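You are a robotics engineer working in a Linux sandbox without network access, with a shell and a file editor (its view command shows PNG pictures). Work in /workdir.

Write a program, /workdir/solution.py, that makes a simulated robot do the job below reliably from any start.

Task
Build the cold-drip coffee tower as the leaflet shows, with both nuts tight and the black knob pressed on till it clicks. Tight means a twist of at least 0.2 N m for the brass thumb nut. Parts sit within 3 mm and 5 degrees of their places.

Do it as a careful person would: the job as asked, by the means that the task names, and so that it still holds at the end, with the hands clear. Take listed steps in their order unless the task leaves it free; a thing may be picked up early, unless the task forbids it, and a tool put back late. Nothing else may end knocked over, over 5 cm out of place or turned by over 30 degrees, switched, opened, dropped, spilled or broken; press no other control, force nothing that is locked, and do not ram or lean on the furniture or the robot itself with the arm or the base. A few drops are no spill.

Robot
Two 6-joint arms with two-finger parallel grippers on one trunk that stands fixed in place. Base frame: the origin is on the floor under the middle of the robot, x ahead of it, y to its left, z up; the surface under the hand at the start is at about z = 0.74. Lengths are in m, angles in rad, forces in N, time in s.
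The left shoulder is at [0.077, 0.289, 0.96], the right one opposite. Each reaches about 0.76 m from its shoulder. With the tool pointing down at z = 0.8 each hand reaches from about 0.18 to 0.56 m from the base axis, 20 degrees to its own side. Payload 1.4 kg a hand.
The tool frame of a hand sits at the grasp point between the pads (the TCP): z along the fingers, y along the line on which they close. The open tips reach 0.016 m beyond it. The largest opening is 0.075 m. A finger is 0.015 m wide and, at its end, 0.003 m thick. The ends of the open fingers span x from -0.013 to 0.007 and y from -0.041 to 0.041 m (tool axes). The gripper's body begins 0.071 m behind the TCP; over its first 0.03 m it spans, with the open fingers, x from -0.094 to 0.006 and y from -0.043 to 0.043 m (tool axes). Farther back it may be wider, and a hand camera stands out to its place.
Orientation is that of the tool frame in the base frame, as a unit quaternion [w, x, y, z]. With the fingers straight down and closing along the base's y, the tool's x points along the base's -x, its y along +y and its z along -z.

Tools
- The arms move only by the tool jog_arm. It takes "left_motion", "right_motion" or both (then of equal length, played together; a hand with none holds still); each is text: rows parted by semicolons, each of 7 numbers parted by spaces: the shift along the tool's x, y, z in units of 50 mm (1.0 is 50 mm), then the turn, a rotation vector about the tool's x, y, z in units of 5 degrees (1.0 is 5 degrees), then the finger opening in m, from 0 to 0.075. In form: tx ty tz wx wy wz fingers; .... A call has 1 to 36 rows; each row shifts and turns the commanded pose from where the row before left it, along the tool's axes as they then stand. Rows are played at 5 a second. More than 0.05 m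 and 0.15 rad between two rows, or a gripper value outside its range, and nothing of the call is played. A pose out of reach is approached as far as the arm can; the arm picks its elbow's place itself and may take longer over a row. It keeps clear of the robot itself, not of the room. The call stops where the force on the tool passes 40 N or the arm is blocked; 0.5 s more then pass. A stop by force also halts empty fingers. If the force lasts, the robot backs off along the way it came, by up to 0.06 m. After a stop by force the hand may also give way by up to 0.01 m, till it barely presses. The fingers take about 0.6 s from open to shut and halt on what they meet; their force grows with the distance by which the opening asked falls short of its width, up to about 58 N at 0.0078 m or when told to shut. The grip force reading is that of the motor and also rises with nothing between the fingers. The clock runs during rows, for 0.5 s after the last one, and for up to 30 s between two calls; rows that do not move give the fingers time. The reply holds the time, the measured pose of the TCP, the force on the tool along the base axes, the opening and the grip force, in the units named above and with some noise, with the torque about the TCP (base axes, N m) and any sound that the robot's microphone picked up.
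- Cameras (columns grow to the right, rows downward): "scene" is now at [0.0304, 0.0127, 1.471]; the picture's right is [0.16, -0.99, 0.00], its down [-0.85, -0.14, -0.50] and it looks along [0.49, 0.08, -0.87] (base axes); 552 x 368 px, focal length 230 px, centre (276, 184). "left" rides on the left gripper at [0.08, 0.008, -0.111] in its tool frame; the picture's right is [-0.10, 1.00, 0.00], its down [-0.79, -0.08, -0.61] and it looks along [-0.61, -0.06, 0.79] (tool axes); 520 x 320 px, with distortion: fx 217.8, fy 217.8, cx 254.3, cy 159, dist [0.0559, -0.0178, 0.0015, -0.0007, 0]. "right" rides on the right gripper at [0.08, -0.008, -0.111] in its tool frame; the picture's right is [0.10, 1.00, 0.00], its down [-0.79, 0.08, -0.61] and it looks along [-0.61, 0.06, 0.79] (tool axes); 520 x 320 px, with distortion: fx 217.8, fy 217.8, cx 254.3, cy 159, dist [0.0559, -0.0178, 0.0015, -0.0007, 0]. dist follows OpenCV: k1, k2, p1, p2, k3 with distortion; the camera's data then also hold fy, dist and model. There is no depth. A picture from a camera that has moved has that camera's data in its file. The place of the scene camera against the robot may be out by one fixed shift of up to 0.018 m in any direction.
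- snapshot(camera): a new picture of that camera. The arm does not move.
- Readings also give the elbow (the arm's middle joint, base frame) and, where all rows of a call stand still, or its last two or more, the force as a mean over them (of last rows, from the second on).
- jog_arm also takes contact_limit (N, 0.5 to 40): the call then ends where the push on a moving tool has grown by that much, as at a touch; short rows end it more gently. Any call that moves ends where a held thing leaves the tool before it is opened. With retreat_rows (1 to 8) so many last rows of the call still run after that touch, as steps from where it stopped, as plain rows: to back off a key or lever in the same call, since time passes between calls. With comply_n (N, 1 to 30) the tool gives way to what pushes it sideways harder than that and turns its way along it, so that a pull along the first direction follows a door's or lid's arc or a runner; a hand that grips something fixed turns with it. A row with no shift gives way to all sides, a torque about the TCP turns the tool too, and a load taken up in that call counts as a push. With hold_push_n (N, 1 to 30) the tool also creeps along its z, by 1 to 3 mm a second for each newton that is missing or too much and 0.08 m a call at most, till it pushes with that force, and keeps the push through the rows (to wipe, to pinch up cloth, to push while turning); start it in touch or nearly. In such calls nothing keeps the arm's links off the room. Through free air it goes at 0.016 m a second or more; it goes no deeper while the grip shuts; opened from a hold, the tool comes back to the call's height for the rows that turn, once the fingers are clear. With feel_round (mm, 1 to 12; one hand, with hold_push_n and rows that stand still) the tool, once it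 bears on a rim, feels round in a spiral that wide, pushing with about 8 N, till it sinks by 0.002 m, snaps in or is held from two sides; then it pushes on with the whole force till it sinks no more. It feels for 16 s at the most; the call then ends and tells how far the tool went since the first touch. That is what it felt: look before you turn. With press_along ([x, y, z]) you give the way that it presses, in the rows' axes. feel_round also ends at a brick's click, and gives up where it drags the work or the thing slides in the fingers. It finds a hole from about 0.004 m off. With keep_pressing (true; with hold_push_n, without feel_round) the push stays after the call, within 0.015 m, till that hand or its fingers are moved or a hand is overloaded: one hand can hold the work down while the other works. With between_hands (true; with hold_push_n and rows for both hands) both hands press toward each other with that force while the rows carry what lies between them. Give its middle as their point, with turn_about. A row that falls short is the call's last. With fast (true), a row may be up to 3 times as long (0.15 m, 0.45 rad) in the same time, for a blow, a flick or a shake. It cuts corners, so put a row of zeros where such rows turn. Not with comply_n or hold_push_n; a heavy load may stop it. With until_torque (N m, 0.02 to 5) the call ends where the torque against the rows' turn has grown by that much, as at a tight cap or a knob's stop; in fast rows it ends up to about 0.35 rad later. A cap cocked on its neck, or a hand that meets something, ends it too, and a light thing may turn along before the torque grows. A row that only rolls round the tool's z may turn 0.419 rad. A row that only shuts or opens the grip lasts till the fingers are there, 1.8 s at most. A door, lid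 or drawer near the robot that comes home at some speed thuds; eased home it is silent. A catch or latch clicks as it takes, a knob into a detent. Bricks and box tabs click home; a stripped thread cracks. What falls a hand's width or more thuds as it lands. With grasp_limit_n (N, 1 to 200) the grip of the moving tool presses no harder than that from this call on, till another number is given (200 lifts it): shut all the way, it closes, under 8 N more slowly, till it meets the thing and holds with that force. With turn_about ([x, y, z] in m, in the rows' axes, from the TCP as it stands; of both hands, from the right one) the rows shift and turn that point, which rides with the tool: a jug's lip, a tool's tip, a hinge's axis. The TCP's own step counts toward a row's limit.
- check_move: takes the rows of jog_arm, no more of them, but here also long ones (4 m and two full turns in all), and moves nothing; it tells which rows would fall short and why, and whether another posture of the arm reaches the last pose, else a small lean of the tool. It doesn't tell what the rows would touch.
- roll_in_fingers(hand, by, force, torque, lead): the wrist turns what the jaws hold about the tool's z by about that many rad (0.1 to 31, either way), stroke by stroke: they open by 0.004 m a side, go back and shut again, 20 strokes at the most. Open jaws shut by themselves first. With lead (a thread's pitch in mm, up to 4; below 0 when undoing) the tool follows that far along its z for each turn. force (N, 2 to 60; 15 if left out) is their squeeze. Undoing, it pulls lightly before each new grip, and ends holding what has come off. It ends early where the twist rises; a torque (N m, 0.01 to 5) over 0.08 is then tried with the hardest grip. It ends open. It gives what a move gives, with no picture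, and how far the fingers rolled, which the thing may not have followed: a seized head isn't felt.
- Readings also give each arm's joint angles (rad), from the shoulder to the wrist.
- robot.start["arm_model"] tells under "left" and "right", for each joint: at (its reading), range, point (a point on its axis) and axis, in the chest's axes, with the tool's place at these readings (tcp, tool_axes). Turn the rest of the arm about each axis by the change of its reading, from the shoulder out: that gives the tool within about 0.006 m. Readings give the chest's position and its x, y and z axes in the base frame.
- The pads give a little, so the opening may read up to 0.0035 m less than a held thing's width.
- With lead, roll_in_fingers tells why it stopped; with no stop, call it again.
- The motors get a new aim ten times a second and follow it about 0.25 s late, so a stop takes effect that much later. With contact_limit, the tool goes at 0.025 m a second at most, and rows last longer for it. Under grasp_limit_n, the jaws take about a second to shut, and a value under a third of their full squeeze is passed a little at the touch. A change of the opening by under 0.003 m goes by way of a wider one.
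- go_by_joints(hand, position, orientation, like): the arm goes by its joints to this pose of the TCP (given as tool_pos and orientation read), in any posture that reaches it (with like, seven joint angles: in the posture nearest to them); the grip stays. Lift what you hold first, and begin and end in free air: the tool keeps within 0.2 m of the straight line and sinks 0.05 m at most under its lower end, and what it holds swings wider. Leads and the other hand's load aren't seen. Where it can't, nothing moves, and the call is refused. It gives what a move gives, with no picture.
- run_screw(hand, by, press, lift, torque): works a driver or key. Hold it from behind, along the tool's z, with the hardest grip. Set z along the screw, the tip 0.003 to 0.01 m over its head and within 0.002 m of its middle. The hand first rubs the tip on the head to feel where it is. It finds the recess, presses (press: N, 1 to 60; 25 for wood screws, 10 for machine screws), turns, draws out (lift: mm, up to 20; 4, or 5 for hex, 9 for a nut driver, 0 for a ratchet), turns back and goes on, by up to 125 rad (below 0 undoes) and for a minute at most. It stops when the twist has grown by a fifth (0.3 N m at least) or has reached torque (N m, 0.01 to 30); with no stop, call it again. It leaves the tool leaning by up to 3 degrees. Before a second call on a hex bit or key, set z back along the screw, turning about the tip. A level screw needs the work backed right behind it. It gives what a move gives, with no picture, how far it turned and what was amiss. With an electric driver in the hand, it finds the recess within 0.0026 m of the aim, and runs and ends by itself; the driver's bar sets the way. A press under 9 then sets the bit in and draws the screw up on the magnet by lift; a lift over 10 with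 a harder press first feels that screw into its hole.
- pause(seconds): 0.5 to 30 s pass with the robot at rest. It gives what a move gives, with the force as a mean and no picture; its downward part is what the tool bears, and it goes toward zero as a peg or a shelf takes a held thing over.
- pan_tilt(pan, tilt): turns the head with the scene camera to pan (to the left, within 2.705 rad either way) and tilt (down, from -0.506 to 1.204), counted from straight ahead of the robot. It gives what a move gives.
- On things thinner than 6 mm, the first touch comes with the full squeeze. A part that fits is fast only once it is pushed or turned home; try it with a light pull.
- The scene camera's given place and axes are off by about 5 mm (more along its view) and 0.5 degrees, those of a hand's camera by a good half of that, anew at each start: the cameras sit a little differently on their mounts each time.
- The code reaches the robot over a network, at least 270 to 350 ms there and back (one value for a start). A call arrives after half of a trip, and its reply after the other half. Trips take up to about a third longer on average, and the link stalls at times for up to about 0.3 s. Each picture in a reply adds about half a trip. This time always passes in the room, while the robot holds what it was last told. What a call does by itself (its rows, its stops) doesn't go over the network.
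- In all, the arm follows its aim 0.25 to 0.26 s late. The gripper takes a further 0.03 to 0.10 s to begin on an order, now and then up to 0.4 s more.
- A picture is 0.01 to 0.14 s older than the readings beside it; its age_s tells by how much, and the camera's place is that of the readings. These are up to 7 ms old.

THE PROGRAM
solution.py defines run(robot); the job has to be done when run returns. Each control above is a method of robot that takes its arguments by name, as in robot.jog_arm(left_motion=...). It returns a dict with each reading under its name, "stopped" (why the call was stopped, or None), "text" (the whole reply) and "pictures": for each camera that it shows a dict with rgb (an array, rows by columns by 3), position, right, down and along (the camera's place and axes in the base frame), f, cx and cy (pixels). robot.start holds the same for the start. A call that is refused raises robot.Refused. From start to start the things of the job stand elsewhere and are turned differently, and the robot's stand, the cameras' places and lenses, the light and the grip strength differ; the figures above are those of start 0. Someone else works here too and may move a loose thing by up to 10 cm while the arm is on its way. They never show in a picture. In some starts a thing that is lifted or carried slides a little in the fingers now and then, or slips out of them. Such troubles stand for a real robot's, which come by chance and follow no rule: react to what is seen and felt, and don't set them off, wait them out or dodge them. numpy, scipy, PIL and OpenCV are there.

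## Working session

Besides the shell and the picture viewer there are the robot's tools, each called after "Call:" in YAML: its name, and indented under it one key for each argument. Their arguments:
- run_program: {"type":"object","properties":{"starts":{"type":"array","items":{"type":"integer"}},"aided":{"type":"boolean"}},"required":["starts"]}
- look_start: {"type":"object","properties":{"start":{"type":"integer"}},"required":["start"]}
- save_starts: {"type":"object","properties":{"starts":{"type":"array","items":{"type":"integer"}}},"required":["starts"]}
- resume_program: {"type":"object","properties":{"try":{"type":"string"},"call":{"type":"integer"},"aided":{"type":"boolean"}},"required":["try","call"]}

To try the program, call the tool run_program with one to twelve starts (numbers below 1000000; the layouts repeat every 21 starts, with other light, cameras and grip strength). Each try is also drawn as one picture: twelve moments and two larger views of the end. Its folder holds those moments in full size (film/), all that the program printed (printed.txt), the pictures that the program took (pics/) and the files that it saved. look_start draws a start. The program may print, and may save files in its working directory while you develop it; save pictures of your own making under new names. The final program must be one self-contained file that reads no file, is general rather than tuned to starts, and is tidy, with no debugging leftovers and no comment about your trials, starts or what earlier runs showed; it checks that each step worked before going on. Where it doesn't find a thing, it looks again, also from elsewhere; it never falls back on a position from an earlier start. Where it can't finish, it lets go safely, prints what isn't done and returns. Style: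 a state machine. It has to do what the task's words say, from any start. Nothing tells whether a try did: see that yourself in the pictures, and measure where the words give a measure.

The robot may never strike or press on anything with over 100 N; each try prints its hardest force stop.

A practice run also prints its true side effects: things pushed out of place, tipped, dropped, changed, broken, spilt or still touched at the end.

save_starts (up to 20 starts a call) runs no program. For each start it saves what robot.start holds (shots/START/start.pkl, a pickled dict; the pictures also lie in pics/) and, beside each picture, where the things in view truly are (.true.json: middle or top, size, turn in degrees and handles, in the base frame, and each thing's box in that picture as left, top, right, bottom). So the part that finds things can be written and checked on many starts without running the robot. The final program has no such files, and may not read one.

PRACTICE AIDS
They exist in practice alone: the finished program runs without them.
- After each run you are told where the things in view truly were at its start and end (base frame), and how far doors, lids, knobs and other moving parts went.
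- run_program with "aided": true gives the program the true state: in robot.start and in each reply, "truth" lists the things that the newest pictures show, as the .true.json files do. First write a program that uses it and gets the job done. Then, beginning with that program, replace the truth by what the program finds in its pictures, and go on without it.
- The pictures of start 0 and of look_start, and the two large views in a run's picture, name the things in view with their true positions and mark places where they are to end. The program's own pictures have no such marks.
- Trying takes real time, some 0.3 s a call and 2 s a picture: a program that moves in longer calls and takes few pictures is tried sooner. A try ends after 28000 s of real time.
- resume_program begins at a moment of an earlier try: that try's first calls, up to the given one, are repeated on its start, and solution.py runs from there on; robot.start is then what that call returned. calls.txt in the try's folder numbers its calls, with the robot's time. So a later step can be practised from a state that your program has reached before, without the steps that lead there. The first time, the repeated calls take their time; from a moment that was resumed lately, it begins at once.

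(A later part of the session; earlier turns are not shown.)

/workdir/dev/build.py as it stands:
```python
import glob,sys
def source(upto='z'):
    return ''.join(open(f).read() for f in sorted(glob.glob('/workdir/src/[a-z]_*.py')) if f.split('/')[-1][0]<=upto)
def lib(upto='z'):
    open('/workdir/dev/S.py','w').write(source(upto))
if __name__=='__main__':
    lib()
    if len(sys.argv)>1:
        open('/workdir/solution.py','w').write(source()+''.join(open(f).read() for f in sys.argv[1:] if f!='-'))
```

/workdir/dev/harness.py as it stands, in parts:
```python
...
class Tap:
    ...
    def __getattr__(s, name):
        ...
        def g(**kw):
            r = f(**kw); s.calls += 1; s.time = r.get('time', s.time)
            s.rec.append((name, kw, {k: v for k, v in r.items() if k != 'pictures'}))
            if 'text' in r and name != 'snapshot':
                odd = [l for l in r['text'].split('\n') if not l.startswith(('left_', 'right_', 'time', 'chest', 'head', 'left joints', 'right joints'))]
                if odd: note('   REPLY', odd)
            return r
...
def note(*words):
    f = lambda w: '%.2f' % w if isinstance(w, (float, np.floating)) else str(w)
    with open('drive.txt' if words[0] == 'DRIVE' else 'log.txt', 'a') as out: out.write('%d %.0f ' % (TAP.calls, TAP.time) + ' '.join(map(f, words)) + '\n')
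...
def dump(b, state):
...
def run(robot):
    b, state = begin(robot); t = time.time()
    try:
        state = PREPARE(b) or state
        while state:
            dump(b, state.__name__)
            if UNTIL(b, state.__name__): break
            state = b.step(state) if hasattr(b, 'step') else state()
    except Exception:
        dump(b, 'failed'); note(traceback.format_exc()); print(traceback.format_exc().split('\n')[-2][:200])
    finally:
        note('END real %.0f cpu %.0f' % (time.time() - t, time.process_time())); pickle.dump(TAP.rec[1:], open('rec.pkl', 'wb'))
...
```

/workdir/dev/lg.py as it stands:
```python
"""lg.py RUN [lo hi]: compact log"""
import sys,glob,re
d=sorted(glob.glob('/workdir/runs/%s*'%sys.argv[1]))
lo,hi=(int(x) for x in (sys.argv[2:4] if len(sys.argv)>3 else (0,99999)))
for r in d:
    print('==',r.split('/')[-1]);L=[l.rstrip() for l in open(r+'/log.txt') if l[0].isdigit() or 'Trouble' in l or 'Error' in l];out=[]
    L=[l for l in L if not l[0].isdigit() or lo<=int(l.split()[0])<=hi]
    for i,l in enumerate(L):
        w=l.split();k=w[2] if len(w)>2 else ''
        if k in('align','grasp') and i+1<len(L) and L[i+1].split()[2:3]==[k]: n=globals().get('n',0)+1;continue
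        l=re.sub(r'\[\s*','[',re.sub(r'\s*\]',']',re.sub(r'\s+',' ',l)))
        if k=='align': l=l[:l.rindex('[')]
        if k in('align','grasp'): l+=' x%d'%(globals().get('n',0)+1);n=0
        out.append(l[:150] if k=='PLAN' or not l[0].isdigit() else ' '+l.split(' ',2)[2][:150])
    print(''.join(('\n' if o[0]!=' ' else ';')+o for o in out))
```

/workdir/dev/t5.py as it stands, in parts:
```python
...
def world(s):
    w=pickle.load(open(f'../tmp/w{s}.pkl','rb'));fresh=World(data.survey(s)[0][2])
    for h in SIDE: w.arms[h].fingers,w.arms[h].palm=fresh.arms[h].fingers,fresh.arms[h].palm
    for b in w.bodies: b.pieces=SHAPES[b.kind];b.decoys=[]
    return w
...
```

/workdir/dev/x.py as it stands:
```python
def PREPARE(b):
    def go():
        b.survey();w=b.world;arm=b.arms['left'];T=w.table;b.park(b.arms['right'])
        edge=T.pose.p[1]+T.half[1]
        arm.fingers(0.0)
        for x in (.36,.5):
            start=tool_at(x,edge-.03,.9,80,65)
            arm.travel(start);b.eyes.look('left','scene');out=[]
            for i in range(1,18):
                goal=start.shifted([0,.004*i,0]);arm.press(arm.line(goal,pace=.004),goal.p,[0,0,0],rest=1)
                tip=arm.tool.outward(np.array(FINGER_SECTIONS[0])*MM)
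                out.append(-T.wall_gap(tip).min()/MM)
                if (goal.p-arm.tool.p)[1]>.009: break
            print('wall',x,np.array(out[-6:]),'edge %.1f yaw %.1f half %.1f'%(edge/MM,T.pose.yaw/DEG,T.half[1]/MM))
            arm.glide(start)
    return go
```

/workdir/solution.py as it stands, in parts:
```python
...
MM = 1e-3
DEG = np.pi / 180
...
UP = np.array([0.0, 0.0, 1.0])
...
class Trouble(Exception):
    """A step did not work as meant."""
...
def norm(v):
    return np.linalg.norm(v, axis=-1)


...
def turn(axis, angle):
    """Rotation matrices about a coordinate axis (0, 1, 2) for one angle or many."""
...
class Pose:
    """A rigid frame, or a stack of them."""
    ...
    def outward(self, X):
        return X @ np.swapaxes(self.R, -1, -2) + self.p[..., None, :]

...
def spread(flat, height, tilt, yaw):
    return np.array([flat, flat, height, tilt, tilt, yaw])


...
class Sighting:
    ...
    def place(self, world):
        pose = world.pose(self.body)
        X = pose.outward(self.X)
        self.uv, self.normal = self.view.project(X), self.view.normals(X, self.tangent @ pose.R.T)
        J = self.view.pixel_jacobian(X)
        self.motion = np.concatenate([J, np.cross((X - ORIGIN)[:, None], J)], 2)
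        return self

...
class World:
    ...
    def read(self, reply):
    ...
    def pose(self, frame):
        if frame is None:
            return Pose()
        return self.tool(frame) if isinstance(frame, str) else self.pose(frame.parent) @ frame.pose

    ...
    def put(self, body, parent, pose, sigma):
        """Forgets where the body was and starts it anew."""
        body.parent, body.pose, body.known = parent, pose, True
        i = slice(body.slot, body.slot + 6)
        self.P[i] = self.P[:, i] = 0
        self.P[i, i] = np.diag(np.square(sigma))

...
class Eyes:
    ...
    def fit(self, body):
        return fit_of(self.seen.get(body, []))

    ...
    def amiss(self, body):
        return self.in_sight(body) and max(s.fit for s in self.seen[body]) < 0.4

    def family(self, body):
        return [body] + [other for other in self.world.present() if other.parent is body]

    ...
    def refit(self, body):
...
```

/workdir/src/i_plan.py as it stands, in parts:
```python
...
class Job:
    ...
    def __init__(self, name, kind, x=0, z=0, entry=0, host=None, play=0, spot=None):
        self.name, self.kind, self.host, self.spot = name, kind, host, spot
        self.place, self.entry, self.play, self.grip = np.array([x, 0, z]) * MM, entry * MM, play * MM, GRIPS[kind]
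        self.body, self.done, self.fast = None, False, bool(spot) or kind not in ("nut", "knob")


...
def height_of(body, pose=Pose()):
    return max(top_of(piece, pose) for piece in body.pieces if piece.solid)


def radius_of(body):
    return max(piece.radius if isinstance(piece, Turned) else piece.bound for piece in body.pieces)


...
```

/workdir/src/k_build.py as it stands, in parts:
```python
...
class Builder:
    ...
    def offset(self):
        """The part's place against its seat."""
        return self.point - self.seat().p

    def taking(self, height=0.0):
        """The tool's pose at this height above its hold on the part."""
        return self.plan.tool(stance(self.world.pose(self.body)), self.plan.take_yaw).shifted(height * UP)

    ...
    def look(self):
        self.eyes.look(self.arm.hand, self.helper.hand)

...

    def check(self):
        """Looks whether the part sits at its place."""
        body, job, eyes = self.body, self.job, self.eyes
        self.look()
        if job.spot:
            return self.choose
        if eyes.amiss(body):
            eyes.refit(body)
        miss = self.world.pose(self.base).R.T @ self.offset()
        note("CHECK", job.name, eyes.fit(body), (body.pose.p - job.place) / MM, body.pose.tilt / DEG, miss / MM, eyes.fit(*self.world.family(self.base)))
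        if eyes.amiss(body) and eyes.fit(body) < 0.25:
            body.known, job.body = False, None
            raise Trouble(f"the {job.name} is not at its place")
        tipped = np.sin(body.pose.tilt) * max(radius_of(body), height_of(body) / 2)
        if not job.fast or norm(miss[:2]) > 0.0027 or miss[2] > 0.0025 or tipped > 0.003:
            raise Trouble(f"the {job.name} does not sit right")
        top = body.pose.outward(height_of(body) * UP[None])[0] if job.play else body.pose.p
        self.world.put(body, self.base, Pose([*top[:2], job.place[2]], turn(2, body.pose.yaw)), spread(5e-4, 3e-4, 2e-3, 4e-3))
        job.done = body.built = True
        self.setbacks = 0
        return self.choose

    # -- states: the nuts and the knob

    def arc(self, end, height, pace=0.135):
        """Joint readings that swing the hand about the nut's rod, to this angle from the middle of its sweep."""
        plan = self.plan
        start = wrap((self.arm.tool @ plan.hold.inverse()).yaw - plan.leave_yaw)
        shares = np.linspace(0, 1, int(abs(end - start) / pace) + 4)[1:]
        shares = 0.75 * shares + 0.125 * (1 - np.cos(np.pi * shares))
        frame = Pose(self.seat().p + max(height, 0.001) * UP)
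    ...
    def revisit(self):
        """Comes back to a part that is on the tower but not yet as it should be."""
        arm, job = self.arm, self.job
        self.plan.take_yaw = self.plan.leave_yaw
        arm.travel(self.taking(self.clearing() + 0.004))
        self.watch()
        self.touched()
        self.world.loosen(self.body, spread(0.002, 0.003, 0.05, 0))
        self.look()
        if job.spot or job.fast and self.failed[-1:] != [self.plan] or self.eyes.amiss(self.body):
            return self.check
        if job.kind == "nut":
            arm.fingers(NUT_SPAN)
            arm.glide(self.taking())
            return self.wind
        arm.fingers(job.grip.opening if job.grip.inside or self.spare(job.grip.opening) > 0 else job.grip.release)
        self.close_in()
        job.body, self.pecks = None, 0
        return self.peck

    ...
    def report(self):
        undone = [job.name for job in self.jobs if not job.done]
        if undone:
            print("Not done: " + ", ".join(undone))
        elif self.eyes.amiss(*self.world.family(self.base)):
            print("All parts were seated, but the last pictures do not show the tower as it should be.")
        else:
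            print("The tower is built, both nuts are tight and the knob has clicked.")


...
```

```bash
cd /workdir; python3 - <<'E'
p='/workdir/src/k_build.py';s=open(p).read()
a=s.index('    def check(self):');b=s.index('    # -- states: the nuts and the knob')
s=s[:a]+'''    def check(self):
        """Looks whether the part sits at its place."""
        body, job, eyes = self.body, self.job, self.eyes
        self.look()
        if job.spot:
            return self.choose
        if eyes.amiss(body):
            eyes.refit(body)
        note("CHECK", job.name, eyes.fit(body), (body.pose.p - job.place) / MM, body.pose.tilt / DEG, self.offset() / MM, eyes.fit(*self.world.family(self.base)))
        if eyes.amiss(body) and eyes.fit(body) < 0.25:
            body.known, job.body = False, None
            raise Trouble(f"the {job.name} is not at its place")
        job.doubtful = not self.seated()
        if not job.fast or job.doubtful and self.setbacks < 3:
            raise Trouble(f"the {job.name} does not sit right")
        middle = body.pose.outward(height_of(body) * UP[None])[0] if job.play else body.pose.p
        self.world.put(body, self.base, Pose([*middle[:2], job.place[2]], turn(2, body.pose.yaw)), spread(5e-4, 3e-4, 2e-3, 4e-3))
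        job.done = body.built = True
        self.setbacks = 0
        return self.choose

'''+s[b:]
s=s.replace('''    def taking(self, height=0.0):''','''    def seated(self):
        tipped = np.sin(self.body.pose.tilt) * max(radius_of(self.body), height_of(self.body) / 2)
        return self.job.fast and norm(self.offset()[:2]) < 0.0026 and self.offset()[2] < 0.0025 and tipped < 0.003

    def taking(self, height=0.0):''')
s=s.replace("        if job.spot or job.fast and self.failed[-1:] != [self.plan] or self.eyes.amiss(self.body):","        if job.spot or self.seated() or self.eyes.amiss(self.body):")
s=s.replace('''        undone = [job.name for job in self.jobs if not job.done]
        if undone:''','''        undone = [job.name for job in self.jobs if not job.done or job.doubtful]
        if undone:''')
open(p,'w').write(s)
p='/workdir/src/i_plan.py';s=open(p).read()
s=s.replace('''self.body, self.done, self.fast = None, False, bool(spot) or kind not in ("nut", "knob")''','''self.body, self.done, self.doubtful = None, False, False
        self.fast = bool(spot) or kind not in ("nut", "knob")''')
open(p,'w').write(s)
p='/workdir/dev/harness.py';s=open(p).read()
s=s.replace("f = lambda w: '%.2f' % w if isinstance(w, (float, np.floating)) else str(w)","f = lambda w: '%.2f' % w if isinstance(w, (float, np.floating)) else str(w)")
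s=s.replace("if odd: note('   REPLY', odd)","if odd: note('REPLY', odd)")
s=s.replace("            dump(b, state.__name__)\n","            if state.__name__ != 'wind' or b.strokes % 6 == 0: dump(b, state.__name__)\n")
open(p,'w').write(s)
open('/workdir/dev/x.py','w').write('')
E
cd dev; python3 build.py harness.py x.py; python3 -m pyflakes ../solution.py 2>/dev/null | head; df -h /workdir | tail -1; du -sh ../runs
```

```text
/dev/vda        252G  2.8G   79G   4% /
1.2G	../runs
```

Call:
run_program:
  starts: [21,22,23,26]
  aided: true

```text
start 21: the program ran to its end; ended at 2132 s after 1082 calls; force stops 0; side effects: ct nut1 is still touched; picture: runs/027_start21/film.png
truly, at the start (base frame, m): tower base middle [0.447, 0.053, 0.857], turned -84.0 degrees; cork mat middle [0.326, 0.053, 0.745], turned 98.0 degrees; glass carafe middle [0.385, -0.086, 0.769], turned 160.0 degrees; white funnel lid middle [0.274, -0.028, 0.747], turned -94.0 degrees; wooden pillar middle [0.533, -0.079, 0.793], turned -89.0 degrees; wooden pillar middle [0.534, -0.127, 0.793], turned -89.0 degrees; wooden pillar middle [0.581, -0.078, 0.793], turned -89.0 degrees; wooden pillar middle [0.582, -0.126, 0.793], turned -89.0 degrees; tower shelf middle [0.558, 0.059, 0.745], turned -94.0 degrees; black collar middle [0.259, 0.155, 0.748], turned -44.0 degrees; tower shelf middle [0.553, 0.251, 0.745], turned -89.0 degrees; black collar middle [0.276, 0.255, 0.748], turned -110.0 degrees; amber grounds cylinder middle [0.366, 0.228, 0.773], turned 26.0 degrees; ceramic filter disc middle [0.292, 0.341, 0.761], turned 8.0 degrees; steel drip dish middle [0.458, 0.315, 0.747], turned 67.0 degrees; blue water flask middle [0.553, 0.391, 0.779], turned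 3.0 degrees
truly, at the end (base frame, m): tower base middle [0.447, 0.053, 0.857], turned -84.0 degrees; cork mat middle [0.447, 0.052, 0.763], turned 62.0 degrees; glass carafe middle [0.446, 0.051, 0.797], turned -141.0 degrees; white funnel lid middle [0.445, 0.051, 0.826], turned -107.0 degrees; wooden pillar middle [0.453, -0.007, 0.803], turned -106.0 degrees; wooden pillar middle [0.44, 0.113, 0.803], turned -95.0 degrees; wooden pillar middle [0.453, -0.007, 0.903], turned -65.0 degrees; wooden pillar middle [0.441, 0.113, 0.903], turned -19.0 degrees; tower shelf middle [0.447, 0.053, 0.953], turned -85.0 degrees; black collar middle [0.446, 0.052, 0.858], turned 29.0 degrees; tower shelf middle [0.447, 0.053, 0.853], turned -84.0 degrees; black collar middle [0.276, 0.255, 0.748], turned -110.0 degrees; amber grounds cylinder middle [0.446, 0.053, 0.883], turned -33.0 degrees; steel drip dish middle [0.446, 0.052, 0.917], turned 7.0 degrees; blue water flask middle [0.553, 0.391, 0.779], turned 3.0 degrees; brass valve needle middle [0.554, -0.157, 0.808], turned -87.0 degrees
Setback in state carry: no clear route for the left arm
Setback in state carry: no clear route for the left arm
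Setback in state carry: no clear route for the left arm
Setback in state choose: no clear route for the left arm
Setback in state choose: no clear route for the left arm
Setback in state lower: the shelf has left the fingers
Setback in state thread: the right arm stopped in row 13 (right hand): the held thing left the tool; the commanded pose is now the measured one
Setback in state peck: the nut 1 does not go in
Setback in state peck: the nut 1 does not go in
Setback in state peck: the nut 1 does not go in
Setback in state carry: no clear route for the right arm
Setback in state carry: no clear route for the right arm
Setback in state carry: no clear route for the right arm
Setback in state carry: no clear route for the right arm
Setback in state carry: no clear route for the right arm
Setback in state carry: no clear route for the right arm
Setback in state carry: no clear route for the right arm
Setback in state carry: no clear route for the right arm
Setback in state carry: no clear route for the right arm
Setback in state carry: no clear route for the right arm
Setback in state carry: no clear route for the right arm
Setback in state carry: no clear route for the right arm
Not done: nut 1, nut 2, upper collar, water flask, needle, wooden lid, knob

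start 22: the program ran to its end; ended at 1178 s after 547 calls; force stops 0; side effects: ct shelf0 is still touched; picture: runs/027_start22/film.png
truly, at the start (base frame, m): tower base middle [0.366, 0.067, 0.857], turned -101.0 degrees; cork mat middle [0.235, 0.088, 0.745], turned -81.0 degrees; glass carafe middle [0.354, -0.156, 0.769], turned -77.0 degrees; white funnel lid middle [0.238, -0.046, 0.747], turned -79.0 degrees; wooden pillar middle [0.489, -0.069, 0.793], turned -81.0 degrees; wooden pillar middle [0.496, -0.117, 0.793], turned -81.0 degrees; wooden pillar middle [0.536, -0.062, 0.793], turned -81.0 degrees; wooden pillar middle [0.544, -0.109, 0.793], turned -81.0 degrees; tower shelf middle [0.483, 0.073, 0.745], turned -94.0 degrees; black collar middle [0.25, 0.182, 0.748], turned 81.0 degrees; tower shelf middle [0.502, 0.266, 0.745], turned -73.0 degrees; black collar middle [0.215, 0.28, 0.748], turned 39.0 degrees; amber grounds cylinder middle [0.373, 0.257, 0.773], turned -168.0 degrees; ceramic filter disc middle [0.294, 0.251, 0.761], turned 180.0 degrees; steel drip dish middle [0.223, 0.376, 0.747], turned -90.0 degrees; blue water flask middle [0.394, 0.372, 0.779], turned -97.0 degrees
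truly, at the end (base frame, m): tower base middle [0.367, 0.067, 0.857], turned -101.0 degrees; cork mat middle [0.367, 0.067, 0.763], turned 57.0 degrees; glass carafe middle [0.366, 0.066, 0.797], turned -27.0 degrees; wooden pillar middle [0.356, 0.008, 0.803], turned -44.0 degrees; wooden pillar middle [0.355, 0.008, 0.903], turned -16.0 degrees; wooden pillar middle [0.378, 0.126, 0.803], turned -26.0 degrees; wooden pillar middle [0.377, 0.126, 0.903], turned -48.0 degrees; tower shelf middle [0.369, 0.068, 0.989], turned -101.0 degrees; black collar middle [0.366, 0.067, 0.858], turned 153.0 degrees; tower shelf middle [0.366, 0.067, 0.853], turned -101.0 degrees; black collar middle [0.215, 0.28, 0.748], turned 39.0 degrees; amber grounds cylinder middle [0.365, 0.067, 0.883], turned 104.0 degrees; steel drip dish middle [0.366, 0.067, 0.917], turned -161.0 degrees; blue water flask middle [0.394, 0.372, 0.779], turned -97.0 degrees; brass valve needle middle [0.522, -0.148, 0.808], turned -76.0 degrees; wooden flask lid middle [0.237, -0.13, 0.746], turned -91.0 degrees
Setback in state align: the right arm cannot reach that far
Setback in state carry: no clear route for the right arm
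Setback in state carry: no clear route for the right arm
Setback in state put_down: there is no room to put the shelf down
Setback in state put_down: there is no room to put the shelf down
Setback in state put_down: there is no room to put the shelf down
Setback in state put_down: there is no room to put the shelf down
Setback in state put_down: there is no room to put the shelf down
Setback in state put_down: there is no room to put the shelf down
Setback in state put_down: there is no room to put the shelf down
Setback in state put_down: there is no room to put the shelf down
Setback in state put_down: there is no room to put the shelf down
Setback in state put_down: there is no room to put the shelf down
Setback in state put_down: there is no room to put the shelf down
Setback in state put_down: there is no room to put the shelf down
Setback in state put_down: there is no room to put the shelf down
Not done: upper shelf, nut 1, nut 2, upper collar, water flask, needle, wooden lid, knob

start 23: the program ran to its end; ended at 478 s after 219 calls; force stops 3, the hardest at 42 N; side effects: none; picture: runs/027_start23/film.png
truly, at the start (base frame, m): tower base middle [0.382, 0.078, 0.857], turned -95.0 degrees; cork mat middle [0.272, 0.096, 0.745], turned -72.0 degrees; glass carafe middle [0.384, -0.104, 0.769], turned -91.0 degrees; white funnel lid middle [0.269, -0.02, 0.747], turned -88.0 degrees; wooden pillar middle [0.478, -0.097, 0.793], turned -71.0 degrees; wooden pillar middle [0.494, -0.143, 0.793], turned -71.0 degrees; wooden pillar middle [0.523, -0.082, 0.793], turned -71.0 degrees; wooden pillar middle [0.539, -0.127, 0.793], turned -71.0 degrees; tower shelf middle [0.528, 0.055, 0.745], turned -78.0 degrees; black collar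 middle [0.216, 0.179, 0.748], turned -96.0 degrees; tower shelf middle [0.508, 0.244, 0.745], turned -70.0 degrees; black collar middle [0.215, 0.248, 0.748], turned -93.0 degrees; amber grounds cylinder middle [0.348, 0.275, 0.773], turned 58.0 degrees; ceramic filter disc middle [0.466, 0.387, 0.761], turned -107.0 degrees; steel drip dish middle [0.217, 0.336, 0.747], turned 90.0 degrees; blue water flask middle [0.291, 0.384, 0.779], turned -92.0 degrees
truly, at the end (base frame, m): tower base middle [0.382, 0.078, 0.857], turned -95.0 degrees; cork mat middle [0.382, 0.077, 0.763], turned 47.0 degrees; glass carafe middle [0.382, 0.05, 0.797], turned -86.0 degrees; white funnel lid middle [0.269, -0.02, 0.747], turned -88.0 degrees; wooden pillar middle [0.478, -0.097, 0.793], turned -71.0 degrees; wooden pillar middle [0.494, -0.143, 0.793], turned -71.0 degrees; wooden pillar middle [0.523, -0.082, 0.793], turned -71.0 degrees; wooden pillar middle [0.539, -0.127, 0.793], turned -71.0 degrees; tower shelf middle [0.528, 0.055, 0.745], turned -78.0 degrees; black collar middle [0.216, 0.179, 0.748], turned -96.0 degrees; tower shelf middle [0.508, 0.244, 0.745], turned -70.0 degrees; black collar middle [0.215, 0.248, 0.748], turned -93.0 degrees; amber grounds cylinder middle [0.348, 0.275, 0.773], turned 58.0 degrees; ceramic filter disc middle [0.466, 0.387, 0.761], turned -107.0 degrees; steel drip dish middle [0.217, 0.336, 0.747], turned 90.0 degrees; blue water flask middle [0.291, 0.384, 0.779], turned -92.0 degrees
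Setback in state carry: the left arm stopped in row 30 (left hand): the force on the tool passed its limit at 41 N (the readings are from after the stop); the commanded pose is now the measured one
Setback in state carry: the left arm stopped in row 29 (left hand): the force on the tool passed its limit at 41 N (the readings are from after the stop); the commanded pose is now the measured one
Setback in state carry: the left arm stopped in row 16 (left hand): the force on the tool passed its limit at 42 N (the readings are from after the stop); the commanded pose is now the measured one
Setback in state carry: the left arm stopped in row 6 (left hand): the held thing left the tool; the commanded pose is now the measured one
Not done: carafe, funnel lid, lower pillar 1, lower pillar 2, lower shelf, lower collar, amber cylinder, filter disc, drip dish, upper pillar 1, upper pillar 2, upper shelf, nut 1, nut 2, upper collar, water flask, needle, wooden lid, knob

start 26: the program ran to its end; ended at 1070 s after 559 calls; force stops 0; side effects: ct shelf1 is still touched; picture: runs/027_start26/film.png
truly, at the start (base frame, m): tower base middle [0.433, 0.097, 0.857], turned -90.0 degrees; cork mat middle [0.308, 0.09, 0.745], turned 145.0 degrees; glass carafe middle [0.326, -0.039, 0.769], turned -124.0 degrees; white funnel lid middle [0.455, -0.087, 0.747], turned 171.0 degrees; wooden pillar middle [0.523, -0.08, 0.793], turned -84.0 degrees; wooden pillar middle [0.528, -0.128, 0.793], turned -84.0 degrees; wooden pillar middle [0.571, -0.075, 0.793], turned -84.0 degrees; wooden pillar middle [0.576, -0.123, 0.793], turned -84.0 degrees; tower shelf middle [0.55, 0.042, 0.745], turned -83.0 degrees; black collar middle [0.284, 0.285, 0.748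], turned -177.0 degrees; tower shelf middle [0.554, 0.289, 0.745], turned 95.0 degrees; black collar middle [0.405, 0.397, 0.748], turned 98.0 degrees; amber grounds cylinder middle [0.386, 0.238, 0.773], turned -9.0 degrees; ceramic filter disc middle [0.473, 0.246, 0.761], turned -97.0 degrees; steel drip dish middle [0.273, 0.369, 0.747], turned -157.0 degrees; blue water flask middle [0.398, 0.314, 0.779], turned -86.0 degrees
truly, at the end (base frame, m): tower base middle [0.432, 0.093, 0.857], turned -88.0 degrees; cork mat middle [0.431, 0.094, 0.763], turned 114.0 degrees; glass carafe middle [0.425, 0.098, 0.797], turned -161.0 degrees; white funnel lid middle [0.425, 0.099, 0.826], turned 141.0 degrees; wooden pillar middle [0.433, 0.033, 0.803], turned -26.0 degrees; wooden pillar middle [0.43, 0.153, 0.803], turned -74.0 degrees; wooden pillar middle [0.568, -0.074, 0.793], turned -84.0 degrees; wooden pillar middle [0.574, -0.122, 0.793], turned -84.0 degrees; tower shelf middle [0.55, 0.042, 0.745], turned -83.0 degrees; black collar middle [0.284, 0.285, 0.748], turned -177.0 degrees; tower shelf middle [0.428, 0.097, 0.988], turned 87.0 degrees; black collar middle [0.405, 0.397, 0.748], turned 98.0 degrees; amber grounds cylinder middle [0.386, 0.238, 0.773], turned -9.0 degrees; ceramic filter disc middle [0.473, 0.246, 0.761], turned -97.0 degrees; steel drip dish middle [0.273, 0.369, 0.747], turned -157.0 degrees; blue water flask middle [0.455, 0.319, 0.779], turned -87.0 degrees
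Setback in state approach: the carafe is not where it was
Setback in state check: the carafe does not sit right
Setback in state grasp: the left arm stopped in row 8 (left hand): the held thing left the tool; the commanded pose is now the measured one
Setback in state lower: the shelf has left the fingers
Setback in state peck: the lower shelf does not go in
Setback in state peck: the lower shelf does not go in
Setback in state put_down: there is no room to put the shelf down
Setback in state put_down: there is no room to put the shelf down
Setback in state put_down: there is no room to put the shelf down
Setback in state put_down: there is no room to put the shelf down
Setback in state put_down: there is no room to put the shelf down
Setback in state put_down: there is no room to put the shelf down
Setback in state put_down: there is no room to put the shelf down
Setback in state put_down: there is no room to put the shelf down
Setback in state put_down: there is no room to put the shelf down
Setback in state put_down: there is no room to put the shelf down
Setback in state put_down: there is no room to put the shelf down
Setback in state put_down: there is no room to put the shelf down
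Setback in state put_down: there is no room to put the shelf down
Not done: lower shelf, lower collar, amber cylinder, filter disc, drip dish, upper pillar 1, upper pillar 2, upper shelf, nut 1, nut 2, upper collar, water flask, needle, wooden lid, knob
```

```bash
cd /workdir; python3 dev/lg.py 027_start23 | cut -c1-1500; python3 dev/lg.py 027_start26 0 420| cut -c1-1700
```

```text
== 027_start23
; find leaflet 0.58 0.58 0.47 [614.9 173.7 740.] 0.00; find base 0.44 0.36 0.16 [390.2 64.5 740.] 0.00; find rack 0.44 0.35 0.35 [517.8 -128.3 740.] 0.00; find shelf 0.52 0.49 0.43 [516.7 230.2 740.] 0.00; find shelf 0.49 0.25 0.22 [537.3 39.1 740.] 0.00; find flask 0.56 0.55 0.47 [299.7 373.2 740.] 0.00; find amber 0.48 0.43 0.41 [357.5 262.3 740.] 0.00; find cork 0.62 0.48 0.45 [279.3 82.9 740.] 0.00; find lid 0.59 0.40 0.34 [260.1 -144.7 740.] 0.00; find funnel 0.75 0.56 [277.1 -35.3 740.] 0.00; find dish 0.70 0.16 0.11 [224.9 324.4 740.] 0.00; find filter 0.57 [475.2 373.6 740.] 0.00; find collar 0.59 0.47 0.19 [223.7 235.7 740.] 0.00; find collar 0.48 0.41 0.19 [222.3 165.2 740.] 0.00; find nut 0.55 [414.2 -193.8 740.] 0.00; find nut 0.10 0.06 [205.5 -122.5 740.] 0.00; find knob 0.64 0.25 0.17 [332.9 -183.6 740.] 0.00; find carafe 0.58 0.52 0.48 [393.2 -120. 740.] 0.00; find nut 0.33 [186.1 -111.1 740.] 0.00
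15 29 PLAN cork mat left -20 0.28 5.96 -96 60; approach 0.83; grasp miss [-0.5 1.1 0.] x2; width 58.90 16.5; carry 0.89 [-13.2 -1.5 174.8] [-0.8 -0.1 20.5] 0.66; REPLY ['stops so far: 1, the hardest at 41 N', 'stopped in row 30 (left hand): the force on the tool passed its limit at 41 N (the readings are from a; SETBACK carry the left arm stopped in row 30 (left hand): the force on the tool passed its limit at 41 N (the readings are from after the stop); the c; REPLY ['stops so far: 1, the hardest at 41 N']; REPLY ['stops so far: 1, the hardest at 41 N']; REPLY ['stops so far: 1, the hardest at 41 N']; REPLY ['stops so far: 1, the hardest at 41 N']; carry 0.85 [5.4 -7.7 155.2] [-0.8 -0.1 20.2] 8.31; REPLY ['stops so far: 2, the hardest at 41 N', 'stopped in row 29 (left hand): the force on the tool passed its limit at 41 N (the readings are from a; SETBACK carry the left arm stopped in row 29 (left hand): the force on the tool passed its limit at 41 N (the readings are from after the stop); the c; REPLY ['stops so far: 2, the hardest at 41 N']; REPLY ['stops so far: 2, the hardest at 41 N']; REPLY ['stops so far: 2, the hardest at 41 N']; REPLY ['stops so far: 2, the hardest at 41 N']; carry 0.85 [5.7 -4.5 148.1] [-1.9 -0.1 23.6] 5.04; REPLY ['stops so far: 3, the hardest at 42 N', 'stopped in row 16 (left hand): the force on the tool passed its limit at 42 N (the readings are from a; SETBACK carry the left arm stopped in row 16 (left hand): the force on the tool passed its l
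66 156 PLAN cork mat right -10 0.48 3.07 60 174; REPLY ['stops so far: 3, the hardest at 42 N']; REPLY ['stops so far: 3, the hardest at 42 N']; REPLY ['stops so far: 3, the hardest at 42 N']; REPLY ['stops so far: 3, the hardest at 42 N']; REPLY ['stops so far: 3, the hardest at 42 N']; approach 0.73; REPLY ['stops so far: 3, the hardest at 42 N']; grasp miss [1.3 1.5 1.2] x1; REPLY ['stops so far: 3, the hardest at 42 N']; grasp miss [-1.2 -2.7 -2.4] x1; REPLY ['stops so far: 3, the hardest at 42 N']; grasp miss [-0.4 -1.7 -2.2] x1; REPLY ['stops so far: 3, the hardest at 42 N']; grasp miss [-1.2 -1.1 -1.9] x1; REPLY ['stops so far: 3, the hardest at 42 N']; grasp miss [-0.2 -0.1 -1.8] x1; REPLY ['stops so far: 3, the hardest at 42 N']; REPLY ['stops so far: 3, the hardest at 42 N']; width 58.10 18.5; REPLY ['stops so far: 3, the hardest at 42 N']; REPLY ['stops so far: 3, the hardest at 42 N']; REPLY ['stops so far: 3, the hardest at 42 N']; REPLY ['stops so far: 3, the hardest at 42 N']; carry 0.80 [-7.2 -0.4 65.1] [3.6 0.1 23.9] 6.66; REPLY ['stops so far: 3, the hardest at 42 N']; REPLY ['stops so far: 3, the hardest at 42 N']; align 0.78 [0.6 1.2 7.2] 1.40 [0. 4.6 0. 1.7 0.2 0.]  x1; REPLY ['stops so far: 3, the hardest at 42 N']; enter [-0.8 -2. -3.9] [-1.1 -1.8 -0.1]; REPLY ['stops so far: 3, the hardest at 42 N']; press [-0.5 0.7 -4.2] [2.4 2.2 -0.4]; REPLY ['stops so far: 3, the hardest at 42 N']; release 14.36 71.60 71.70; REPLY ['stops so far: 3, the hardest at 4
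97 229 PLAN carafe left 60 0.66 2.08 -12 -7; REPLY ['stops so far: 3, the hardest at 42 N']; REPLY ['stops so far: 3, the hardest at 42 N']; REPLY ['stops so far: 3, the hardest at 42 N']; REPLY ['stops so far: 3, the hardest at 42 N']; REPLY ['stops so far: 3, the hardest at 42 N']; REPLY ['stops so far: 3, the hardest at 42 N']; approach 0.59; REPLY ['stops so far: 3, the hardest at 42 N']; grasp miss [1.1 1.3 -1.] x1; REPLY ['stops so far: 3, the hardest at 42 N']; grasp miss [0.3 0.5 0.4] x1; REPLY ['stops so far: 3, the hardest at 42 N']; width 56.80 20.7; REPLY ['stops so far: 3, the hardest at 42 N']; REPLY ['stops so far: 3, the hardest at 42 N']; REPLY ['stops so far: 3, the hardest at 42 N']; REPLY ['stops so far: 3, the hardest at 42 N']; amiss flask 0.34; find flask 0.34 0.26 0.20 [301.6 370.7 740.] 0.00; carry 0.46 [-15.2 -1.9 53.] [36.3 -0. 25.6] 5.31; REPLY ['stops so far: 3, the hardest at 42 N', 'stopped in row 6 (left hand): the held thing left the tool; the commanded pose is now the measured one; SETBACK carry the left arm stopped in row 6 (left hand): the held thing left the tool; the commanded pose is now the measured one; REPLY ['stops so far: 3, the hardest at 42 N']; REPLY ['stops so far: 3, the hardest at 42 N']; REPLY ['stops so far: 3, the hardest at 42 N']; REPLY ['stops so far: 3, the hardest at 42 N']; REPLY ['stops so far: 3, the hardest at 42 N']; REPLY ['stops so far: 3, the hardest at 42 N']; find carafe 0.21 0.16 0.15 [437. 38.9 740.] 0.00; 
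== 027_start26
; find leaflet 0.54 0.52 0.40 [687.4 89.7 740.] 0.00; find base 0.46 0.35 0.15 [425.6 93.4 740.] 0.00; find rack 0.47 0.43 0.41 [545. -107.1 740.] 0.00; find shelf 0.61 0.57 0.44 [550.3 288.4 740.] 0.00; find shelf 0.44 0.30 0.25 [547. 40.2 740.] 0.00; find flask 0.61 0.60 0.53 [391.7 313.4 740.] 0.00; find amber 0.60 0.54 0.45 [380. 235.8 740.] 0.00; find cork 0.60 0.47 0.43 [302.8 85.6 740.] 0.00; find lid 0.63 0.48 0.45 [320.2 -149.7 740.] 0.00; find funnel 0.65 0.56 0.14 [450.2 -92.1 740.] 0.00; find dish 0.66 0.08 0.07 [265.7 366.6 740.] 0.00; find filter 0.63 0.43 0.29 [468.4 243.5 740.] 0.00; find collar 0.60 0.53 [276.8 283.9 740.] 0.00; find collar 0.53 0.05 [398.4 395. 740.] 0.00; find nut 0.65 0.54 0.24 [514.8 155.7 740.] 0.00; find nut 0.50 [459.3 -185.3 740.] 0.00; find knob 0.56 0.40 0.00 [685.5 -187.8 740.] 0.00; find carafe 0.64 0.60 0.45 [319.7 -43.2 740.] 0.00
15 28 PLAN cork mat right 50 0.70 6.29 48 7; approach 0.66; grasp miss [-0.1 0. -0.3] x4; width 57.90 19.8; amiss collar 0.22; MOVED collar [-3.6 -1.5 0.] 0.68; amiss carafe 0.35; MOVED carafe [-5.5 -6.5 0.] 0.54; carry 0.64 [-21.2 12.9 94.2] [7.5 -0.1 21.3] 0.50; align 0.70 [1. 2.6 12.3] 1.13 [0. 15. 0. -1.6 3.4 0.]  x8; enter [-0.2 0.5 1.5] [0.5 0.2 1.]; press [0.3 0.4 -2.7] [-2.1 -0.2 1.8]; release -1.00 60.40 60.80; CHECK cork mat 0.61 [-0. -1.5 0.6] 2.94 [1.5 0. 0.6] 0.51
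52 104 PLAN carafe left 60 0.60 2.11 -48 1; amiss lid 0.32; MOVED lid [0. -5.6 0.1] 0.57; amiss carafe 0.19; find carafe 0.28 0.22 0.17 [336.5 -53.6 740.] 0.00; approach 0.19
62 131 PLAN carafe left 60 0.61 2.11 -48 1; amiss carafe 0.15; find carafe 0.23 0.22 0.20 [333.6 -57.7 740.] 0.00; approach 0.15; SETBACK approach the carafe is not where it was; find carafe 0.43 0.35 0.34 [327.8 -41.4 740.] 0.00; find carafe 0.50 0.33 0.28 [323.1 -38.3 740.] 0.00
86 171 PLAN carafe right 60 0.63 2.16 42 1; approach 0.60; grasp miss [0.4 -0.1 0.3] x2; width 56.80 20.8; amiss flask 0.13; find flask 0.48 0.46 0.29 [454.8 316.7 740.] 0.00; carry 0.64 [-10.2 -5. 14.2] [38.3 -0. 27.9] 0.89; amiss flask 0.16; find flask 0.44 0.43 0.32 [455.1 316.8 740.] 0.00; MOVED flask [57.3 4.2 -0.1] 0.67; align 0.70 [1. 2.1 5.4] 1.23 [0. 10.6 0. 0.9 1.5 0.]  x4; enter [-0.2 0.1 -1.1] [-1.4 -0.9 2.1]; press [1.8 -0.8 0.7] [1. 1.1 0.2]; centre [2. -0.5 0.7]; centre [1. 0. 0.6]; centre [0.6 0.2 0.8]; release 2.50 59.50 59.70; CHECK carafe 0.60 [3.7 0. -0.3] 0.39 [-0.1 3.7 -0.3] 0.60; SETBACK check the carafe does not sit right; grasp miss [-0.9 0.5 -0.7] x4; width 56.60 20.9; align 0.68 [0.6 0.5 3.1] 1.99 [0. 6.3 0. -1.5 -1.2 0.]  x7; enter [-0.2 -0.8 -1.1] [-1.3 -1.8 1.6]; press [0.7 -0.2 1.] [-0.8 0.2 -1.7]; centre [0.4 0.5 0.9]; release 2.50 59.50 59.70; CHECK carafe 0.60 [2.2 1.1 -0.2] 0.44 [-1.2 2.1 -0.2] 0.61
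152 298 PLAN funnel lid left 50 0.49 3.56 -42 14; amiss lid 0.29; MOVED lid [-2.2 0.3 0.] 0.58; approach 0.71; grasp miss [0.2 0.1 0.9] x2; width 56.30 20.1; REPLY ['stopped in row 8 (left hand): the held thing left the tool; the commanded pose is now the measured one']; SETBACK grasp the left arm stopped in row 8 (left hand): the held thing left the tool; the commanded pose is now the measured one; find funnel 0.63 0.48 0.28 [448. -86.9 740.] 0.00; find funnel 0.60 0.50 0.15 [447.5 -86.3 740.] 0.00
183 366 PLAN funnel lid right 50 0.53 3.57 48 14; amiss base 0.44; find base 0.09 [440.3 66.6 740.] 0.00; approach 0.76; grasp miss [-0.9 -0.8 0.2] x1; width 56.40 20.2; carry 0.63 [-14.5 4.7 59.1] [12.3 0.1 19.7] 1.13; align 0.58 [0.9 0.7 11.1] 0.78 [0. 9.7 0. -0.2 -1.9 0.]  x4; enter [-0.3 -1.2 -2.9] [-0.9 -0.9 0.5]; press [-0.5 1. -8.] [-0.3 -0.2 5.4]; centre [0.2 1.1 -0.7]; centre [1.4 1.3 1.2]; centre [0.9 0.7 1.]; centre [0.5 0.5 2.1]; release 1.50 58.40 58.20; CHECK funnel lid 0.79 [3.2 1. -1.] 0.83 [0.1 1.2 -1.] 0.73
218 436 PLAN lower pillar 1 right 60 0.25 1.46 0 62; approach 0.67; grasp miss [-0.6 -0.5 -0.9] x1; width 17.40 30.1; carry 0.90 [-1.9 -0.6 228.4] [67.6 -0.1 43.9] 1.08; align 0.89 [-0.1 -0.4 221.2] 0.10 [0. 11.4 0. -0.7 -1.2 0.]  x1; enter [0.4 -0.7 -5.2] [-0.4 -1.2 -0.3]; press [-1.2 -1.6 -12.3] [2.7 1.5 0.1]; lower [1.2 -0.3 4.1] [0.7 0.1 1.5]; lower2 [1.2 -2.3 -1.4] [0.1 -1. 2.]; release 4.35 20.95 21.10; amiss flask 0.37; find flask 0.10 0.10 0.10 [462.1 414. 740.] 0.00; CHECK lower pillar 1 0.70 [-0.9 0.2 -0.1] 0.40 [-0.1 -0.9 -0.1] 0.69
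246 507 PLAN lower pillar 2 left 60 0.20 1.49 -30 -4; approach 0.46; grasp miss [0.7 0.3 2.8] x5; width 17.00 31.0; carry 0.84 [-3. -2.6 236.3] [70.2 -0.2 41.] 1.65; align 0.84 [-0.3 0.6 222.1] 1.05 [0. 16.6 0. -0.5 -2.2 0.]  x6; enter [0.1 0.6 -1.8] [-1.6 0.1 0.4]; press [-1.4 -0. -12.] [2.7 -0.3 0.8]; lower [0.8 1.5 3.1] [0.5 -0.2 0.8]; lower2 [-0.7 -0.6 1.] [-1.5 2.1 4.4]; release 4.15 20.75 20.60; amiss rack 0.37; MOVED rack [-3.4 1.5 -0.] 0.66; CHECK lower pillar 2 0.66 [-0. 0.8 0.] 1.24 [-0.8 -0.1 0.] 0.68
286 602 PLAN lower shelf left 25 0.74 1.14 24 21; approach 0.74; grasp miss [0.1 0.2 0.4] x4; width 30.40 0.0; amiss base 0.36; MOVED base [-1.3 -0.6 0.] 0.70; carry 0.75 [2.6 2. 140.8] [4.8 -0. 20.2] 0.53; align 0.77 [0.1 -0.4 132.2] 0.72 [0. 15.3 0. 2.2 1.6 -0.7]  x8; enter [0.2 -0.3 1.7] [-1.3 1.2 2.2]; press [-0.2 -0.6 -0.2] [1.8 -1.2 3.7]; press [0.2 -0.7 -0.1] [-4.2 2.2 2.8]; align 0.77 [0.3 0.2 130.3] 0.18 [0. 10.5 0. 1.5 -1.4 1.3]  x6; enter [0.6 0.3 0.9] [-0.7 0.3 2.3]; press [-0.1 -1.2 -0.3] [1.8 -0.6 3.6]; press [0.7 -0.6 -0.2] [-3. 1.6 2.7]; align 0.76 [-0.4 -0.3 131.3] 1.65 [0. 13.3 0. -1.8 -1.2 -1.5]  x5; enter [0.1 0. -0.1] [-2.1 1.6 0.7]; press [0.9 0.7 -2.5] [0. 0.2 9.8]; press [0.9 -0.8 -3.2] [0.7 3.6 8.5]; SETBACK lower the shelf has left the fingers; grasp miss [0.1 -0. 0.2] x3; width 26.80 0.1; amiss base 0.48; MOVED base [0.3 -0.5 0.] 0.69; align 0.69 [-0.6 0.1 131.8] 0.70 [0. 14.7 0. -1.7 0.4 -3.7]  x4; enter [-0.3 0. 0.9] [-2.3 1.1 0.9]; press [1.9 -0.4 -1.3] [2.3 -1. 4.1]; press [0.9 -2. -1.3] [-1.8 3.2 2.8]; align 0.78 [-0.2 -0.6 131.8] 0.44 [0. 14.6 0. -0.2 -0.5 -0.4]  x2; enter [-0.2 -0.6 -0.1] [-1.5 0.3 1.9]; press [0.6 -1.8 -1.2] [1.5 0. 4.7]; press [1.1 -1.2 -1.2] [-2.7 1.9 2.9]; align 0.78 [0.3 1.6 131.] 1.05 [0. 12.7 0. -1.4 -1.8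 2.1]  x5; enter [0.7 2. 0.8] [-2.5 1.2 1.8]; press [0.7 0.7 -0.2] [1.4 -0.4 6.4]; press [1.2 0.9 -0.4] [-0.1 -0.6 9.8]; align 0.79 [-1.8 -0. 129.7] 0.62 [0. 9.4 0. -1.1 -0.8 -2.1]  x2; enter [-1.7 -0.4 0.1] [-1.2 0.6 2.4]; press [-0.8 -0.4 -0.5] [0.7 -2.2 7.1]; press [-0.3 -0.4 -1.] [-0.6 -0.3 10.7]; amiss base 0.49; MOVED base [0.5 -0.5 0.] 0.62; align 0.78 [1. -0.7 132.6] 2.03 [0. 16.6 0. -1.5 -0.3 -3.5]  x2; en
```

```bash
cd /workdir; sed -i "s/^    L=\[l for l in L if not l\[0\].isdigit() or lo<=/    L=[l for l in L if not (\"stops so far\" in l and \"stopped\" not in l) and not (\" find \" in l and l.split()[0] in ('5','6','7','15'))]\n&/" dev/lg.py; sed -i "s/if odd: note('REPLY', odd)/odd = [l for l in odd if not l.startswith(('stops so far', 'stopped in'))]\n                if odd: note('REPLY', odd)/" dev/harness.py; python3 dev/lg.py 027_start23 15 100| cut -c1-2500; sed -n 25,45p runs/027_start23/calls.txt | cut -c1-150
```

```text
== 027_start23

15 29 PLAN cork mat left -20 0.28 5.96 -96 60; approach 0.83; grasp miss [-0.5 1.1 0.] x2; width 58.90 16.5; carry 0.89 [-13.2 -1.5 174.8] [-0.8 -0.1 20.5] 0.66; REPLY ['stops so far: 1, the hardest at 41 N', 'stopped in row 30 (left hand): the force on the tool passed its limit at 41 N (the readings are from a; SETBACK carry the left arm stopped in row 30 (left hand): the force on the tool passed its limit at 41 N (the readings are from after the stop); the c; carry 0.85 [5.4 -7.7 155.2] [-0.8 -0.1 20.2] 8.31; REPLY ['stops so far: 2, the hardest at 41 N', 'stopped in row 29 (left hand): the force on the tool passed its limit at 41 N (the readings are from a; SETBACK carry the left arm stopped in row 29 (left hand): the force on the tool passed its limit at 41 N (the readings are from after the stop); the c; carry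 0.85 [5.7 -4.5 148.1] [-1.9 -0.1 23.6] 5.04; REPLY ['stops so far: 3, the hardest at 42 N', 'stopped in row 16 (left hand): the force on the tool passed its limit at 42 N (the readings are from a; SETBACK carry the left arm stopped in row 16 (left hand): the force on the tool passed its limit at 42 N (the readings are from after the stop); the c; carry 0.86 [-0.4 5.5 12.8] [-1.1 -0.1 21.3] 0.18; align 0.82 [1.6 -2.9 3.8] 0.81 [0. 14. 0. 1.2 1.8 0.]  x3; enter [-0.4 0.5 -0.5] [-1.1 1.2 3.9]; press [0.3 -0.5 -1.] [1.2 -2.2 0.5]; release 21.27 71.60 71.60
66 156 PLAN cork mat right -10 0.48 3.07 60 174; approach 0.73; grasp miss [-0.2 -0.1 -1.8] x5; width 58.10 18.5; carry 0.80 [-7.2 -0.4 65.1] [3.6 0.1 23.9] 6.66; align 0.78 [0.6 1.2 7.2] 1.40 [0. 4.6 0. 1.7 0.2 0.]  x1; enter [-0.8 -2. -3.9] [-1.1 -1.8 -0.1]; press [-0.5 0.7 -4.2] [2.4 2.2 -0.4]; release 14.36 71.60 71.70; CHECK cork mat 0.89 [0.5 0.3 -0.] 1.47 [-0.3 0.6 -0.] 0.77
97 229 PLAN carafe left 60 0.66 2.08 -12 -7
25 53.6 s jog_arm
26 56.3 s jog_arm
27 58.8 s jog_arm
28 67.8 s jog_arm
29 70.0 s jog_arm
30 76.2 s jog_arm
31 76.6 s snapshot
32 77.1 s snapshot
33 85.2 s jog_arm
34 86.3 s go_by_joints
35 87.4 s go_by_joints
36 89.5 s jog_arm
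37 91.5 s jog_arm
38 91.9 s snapshot
39 92.4 s snapshot
40 100.2 s jog_arm
41 101.3 s go_by_joints
42 102.4 s go_by_joints
43 104.4 s jog_arm
44 106.3 s jog_arm
45 106.7 s snapshot
```

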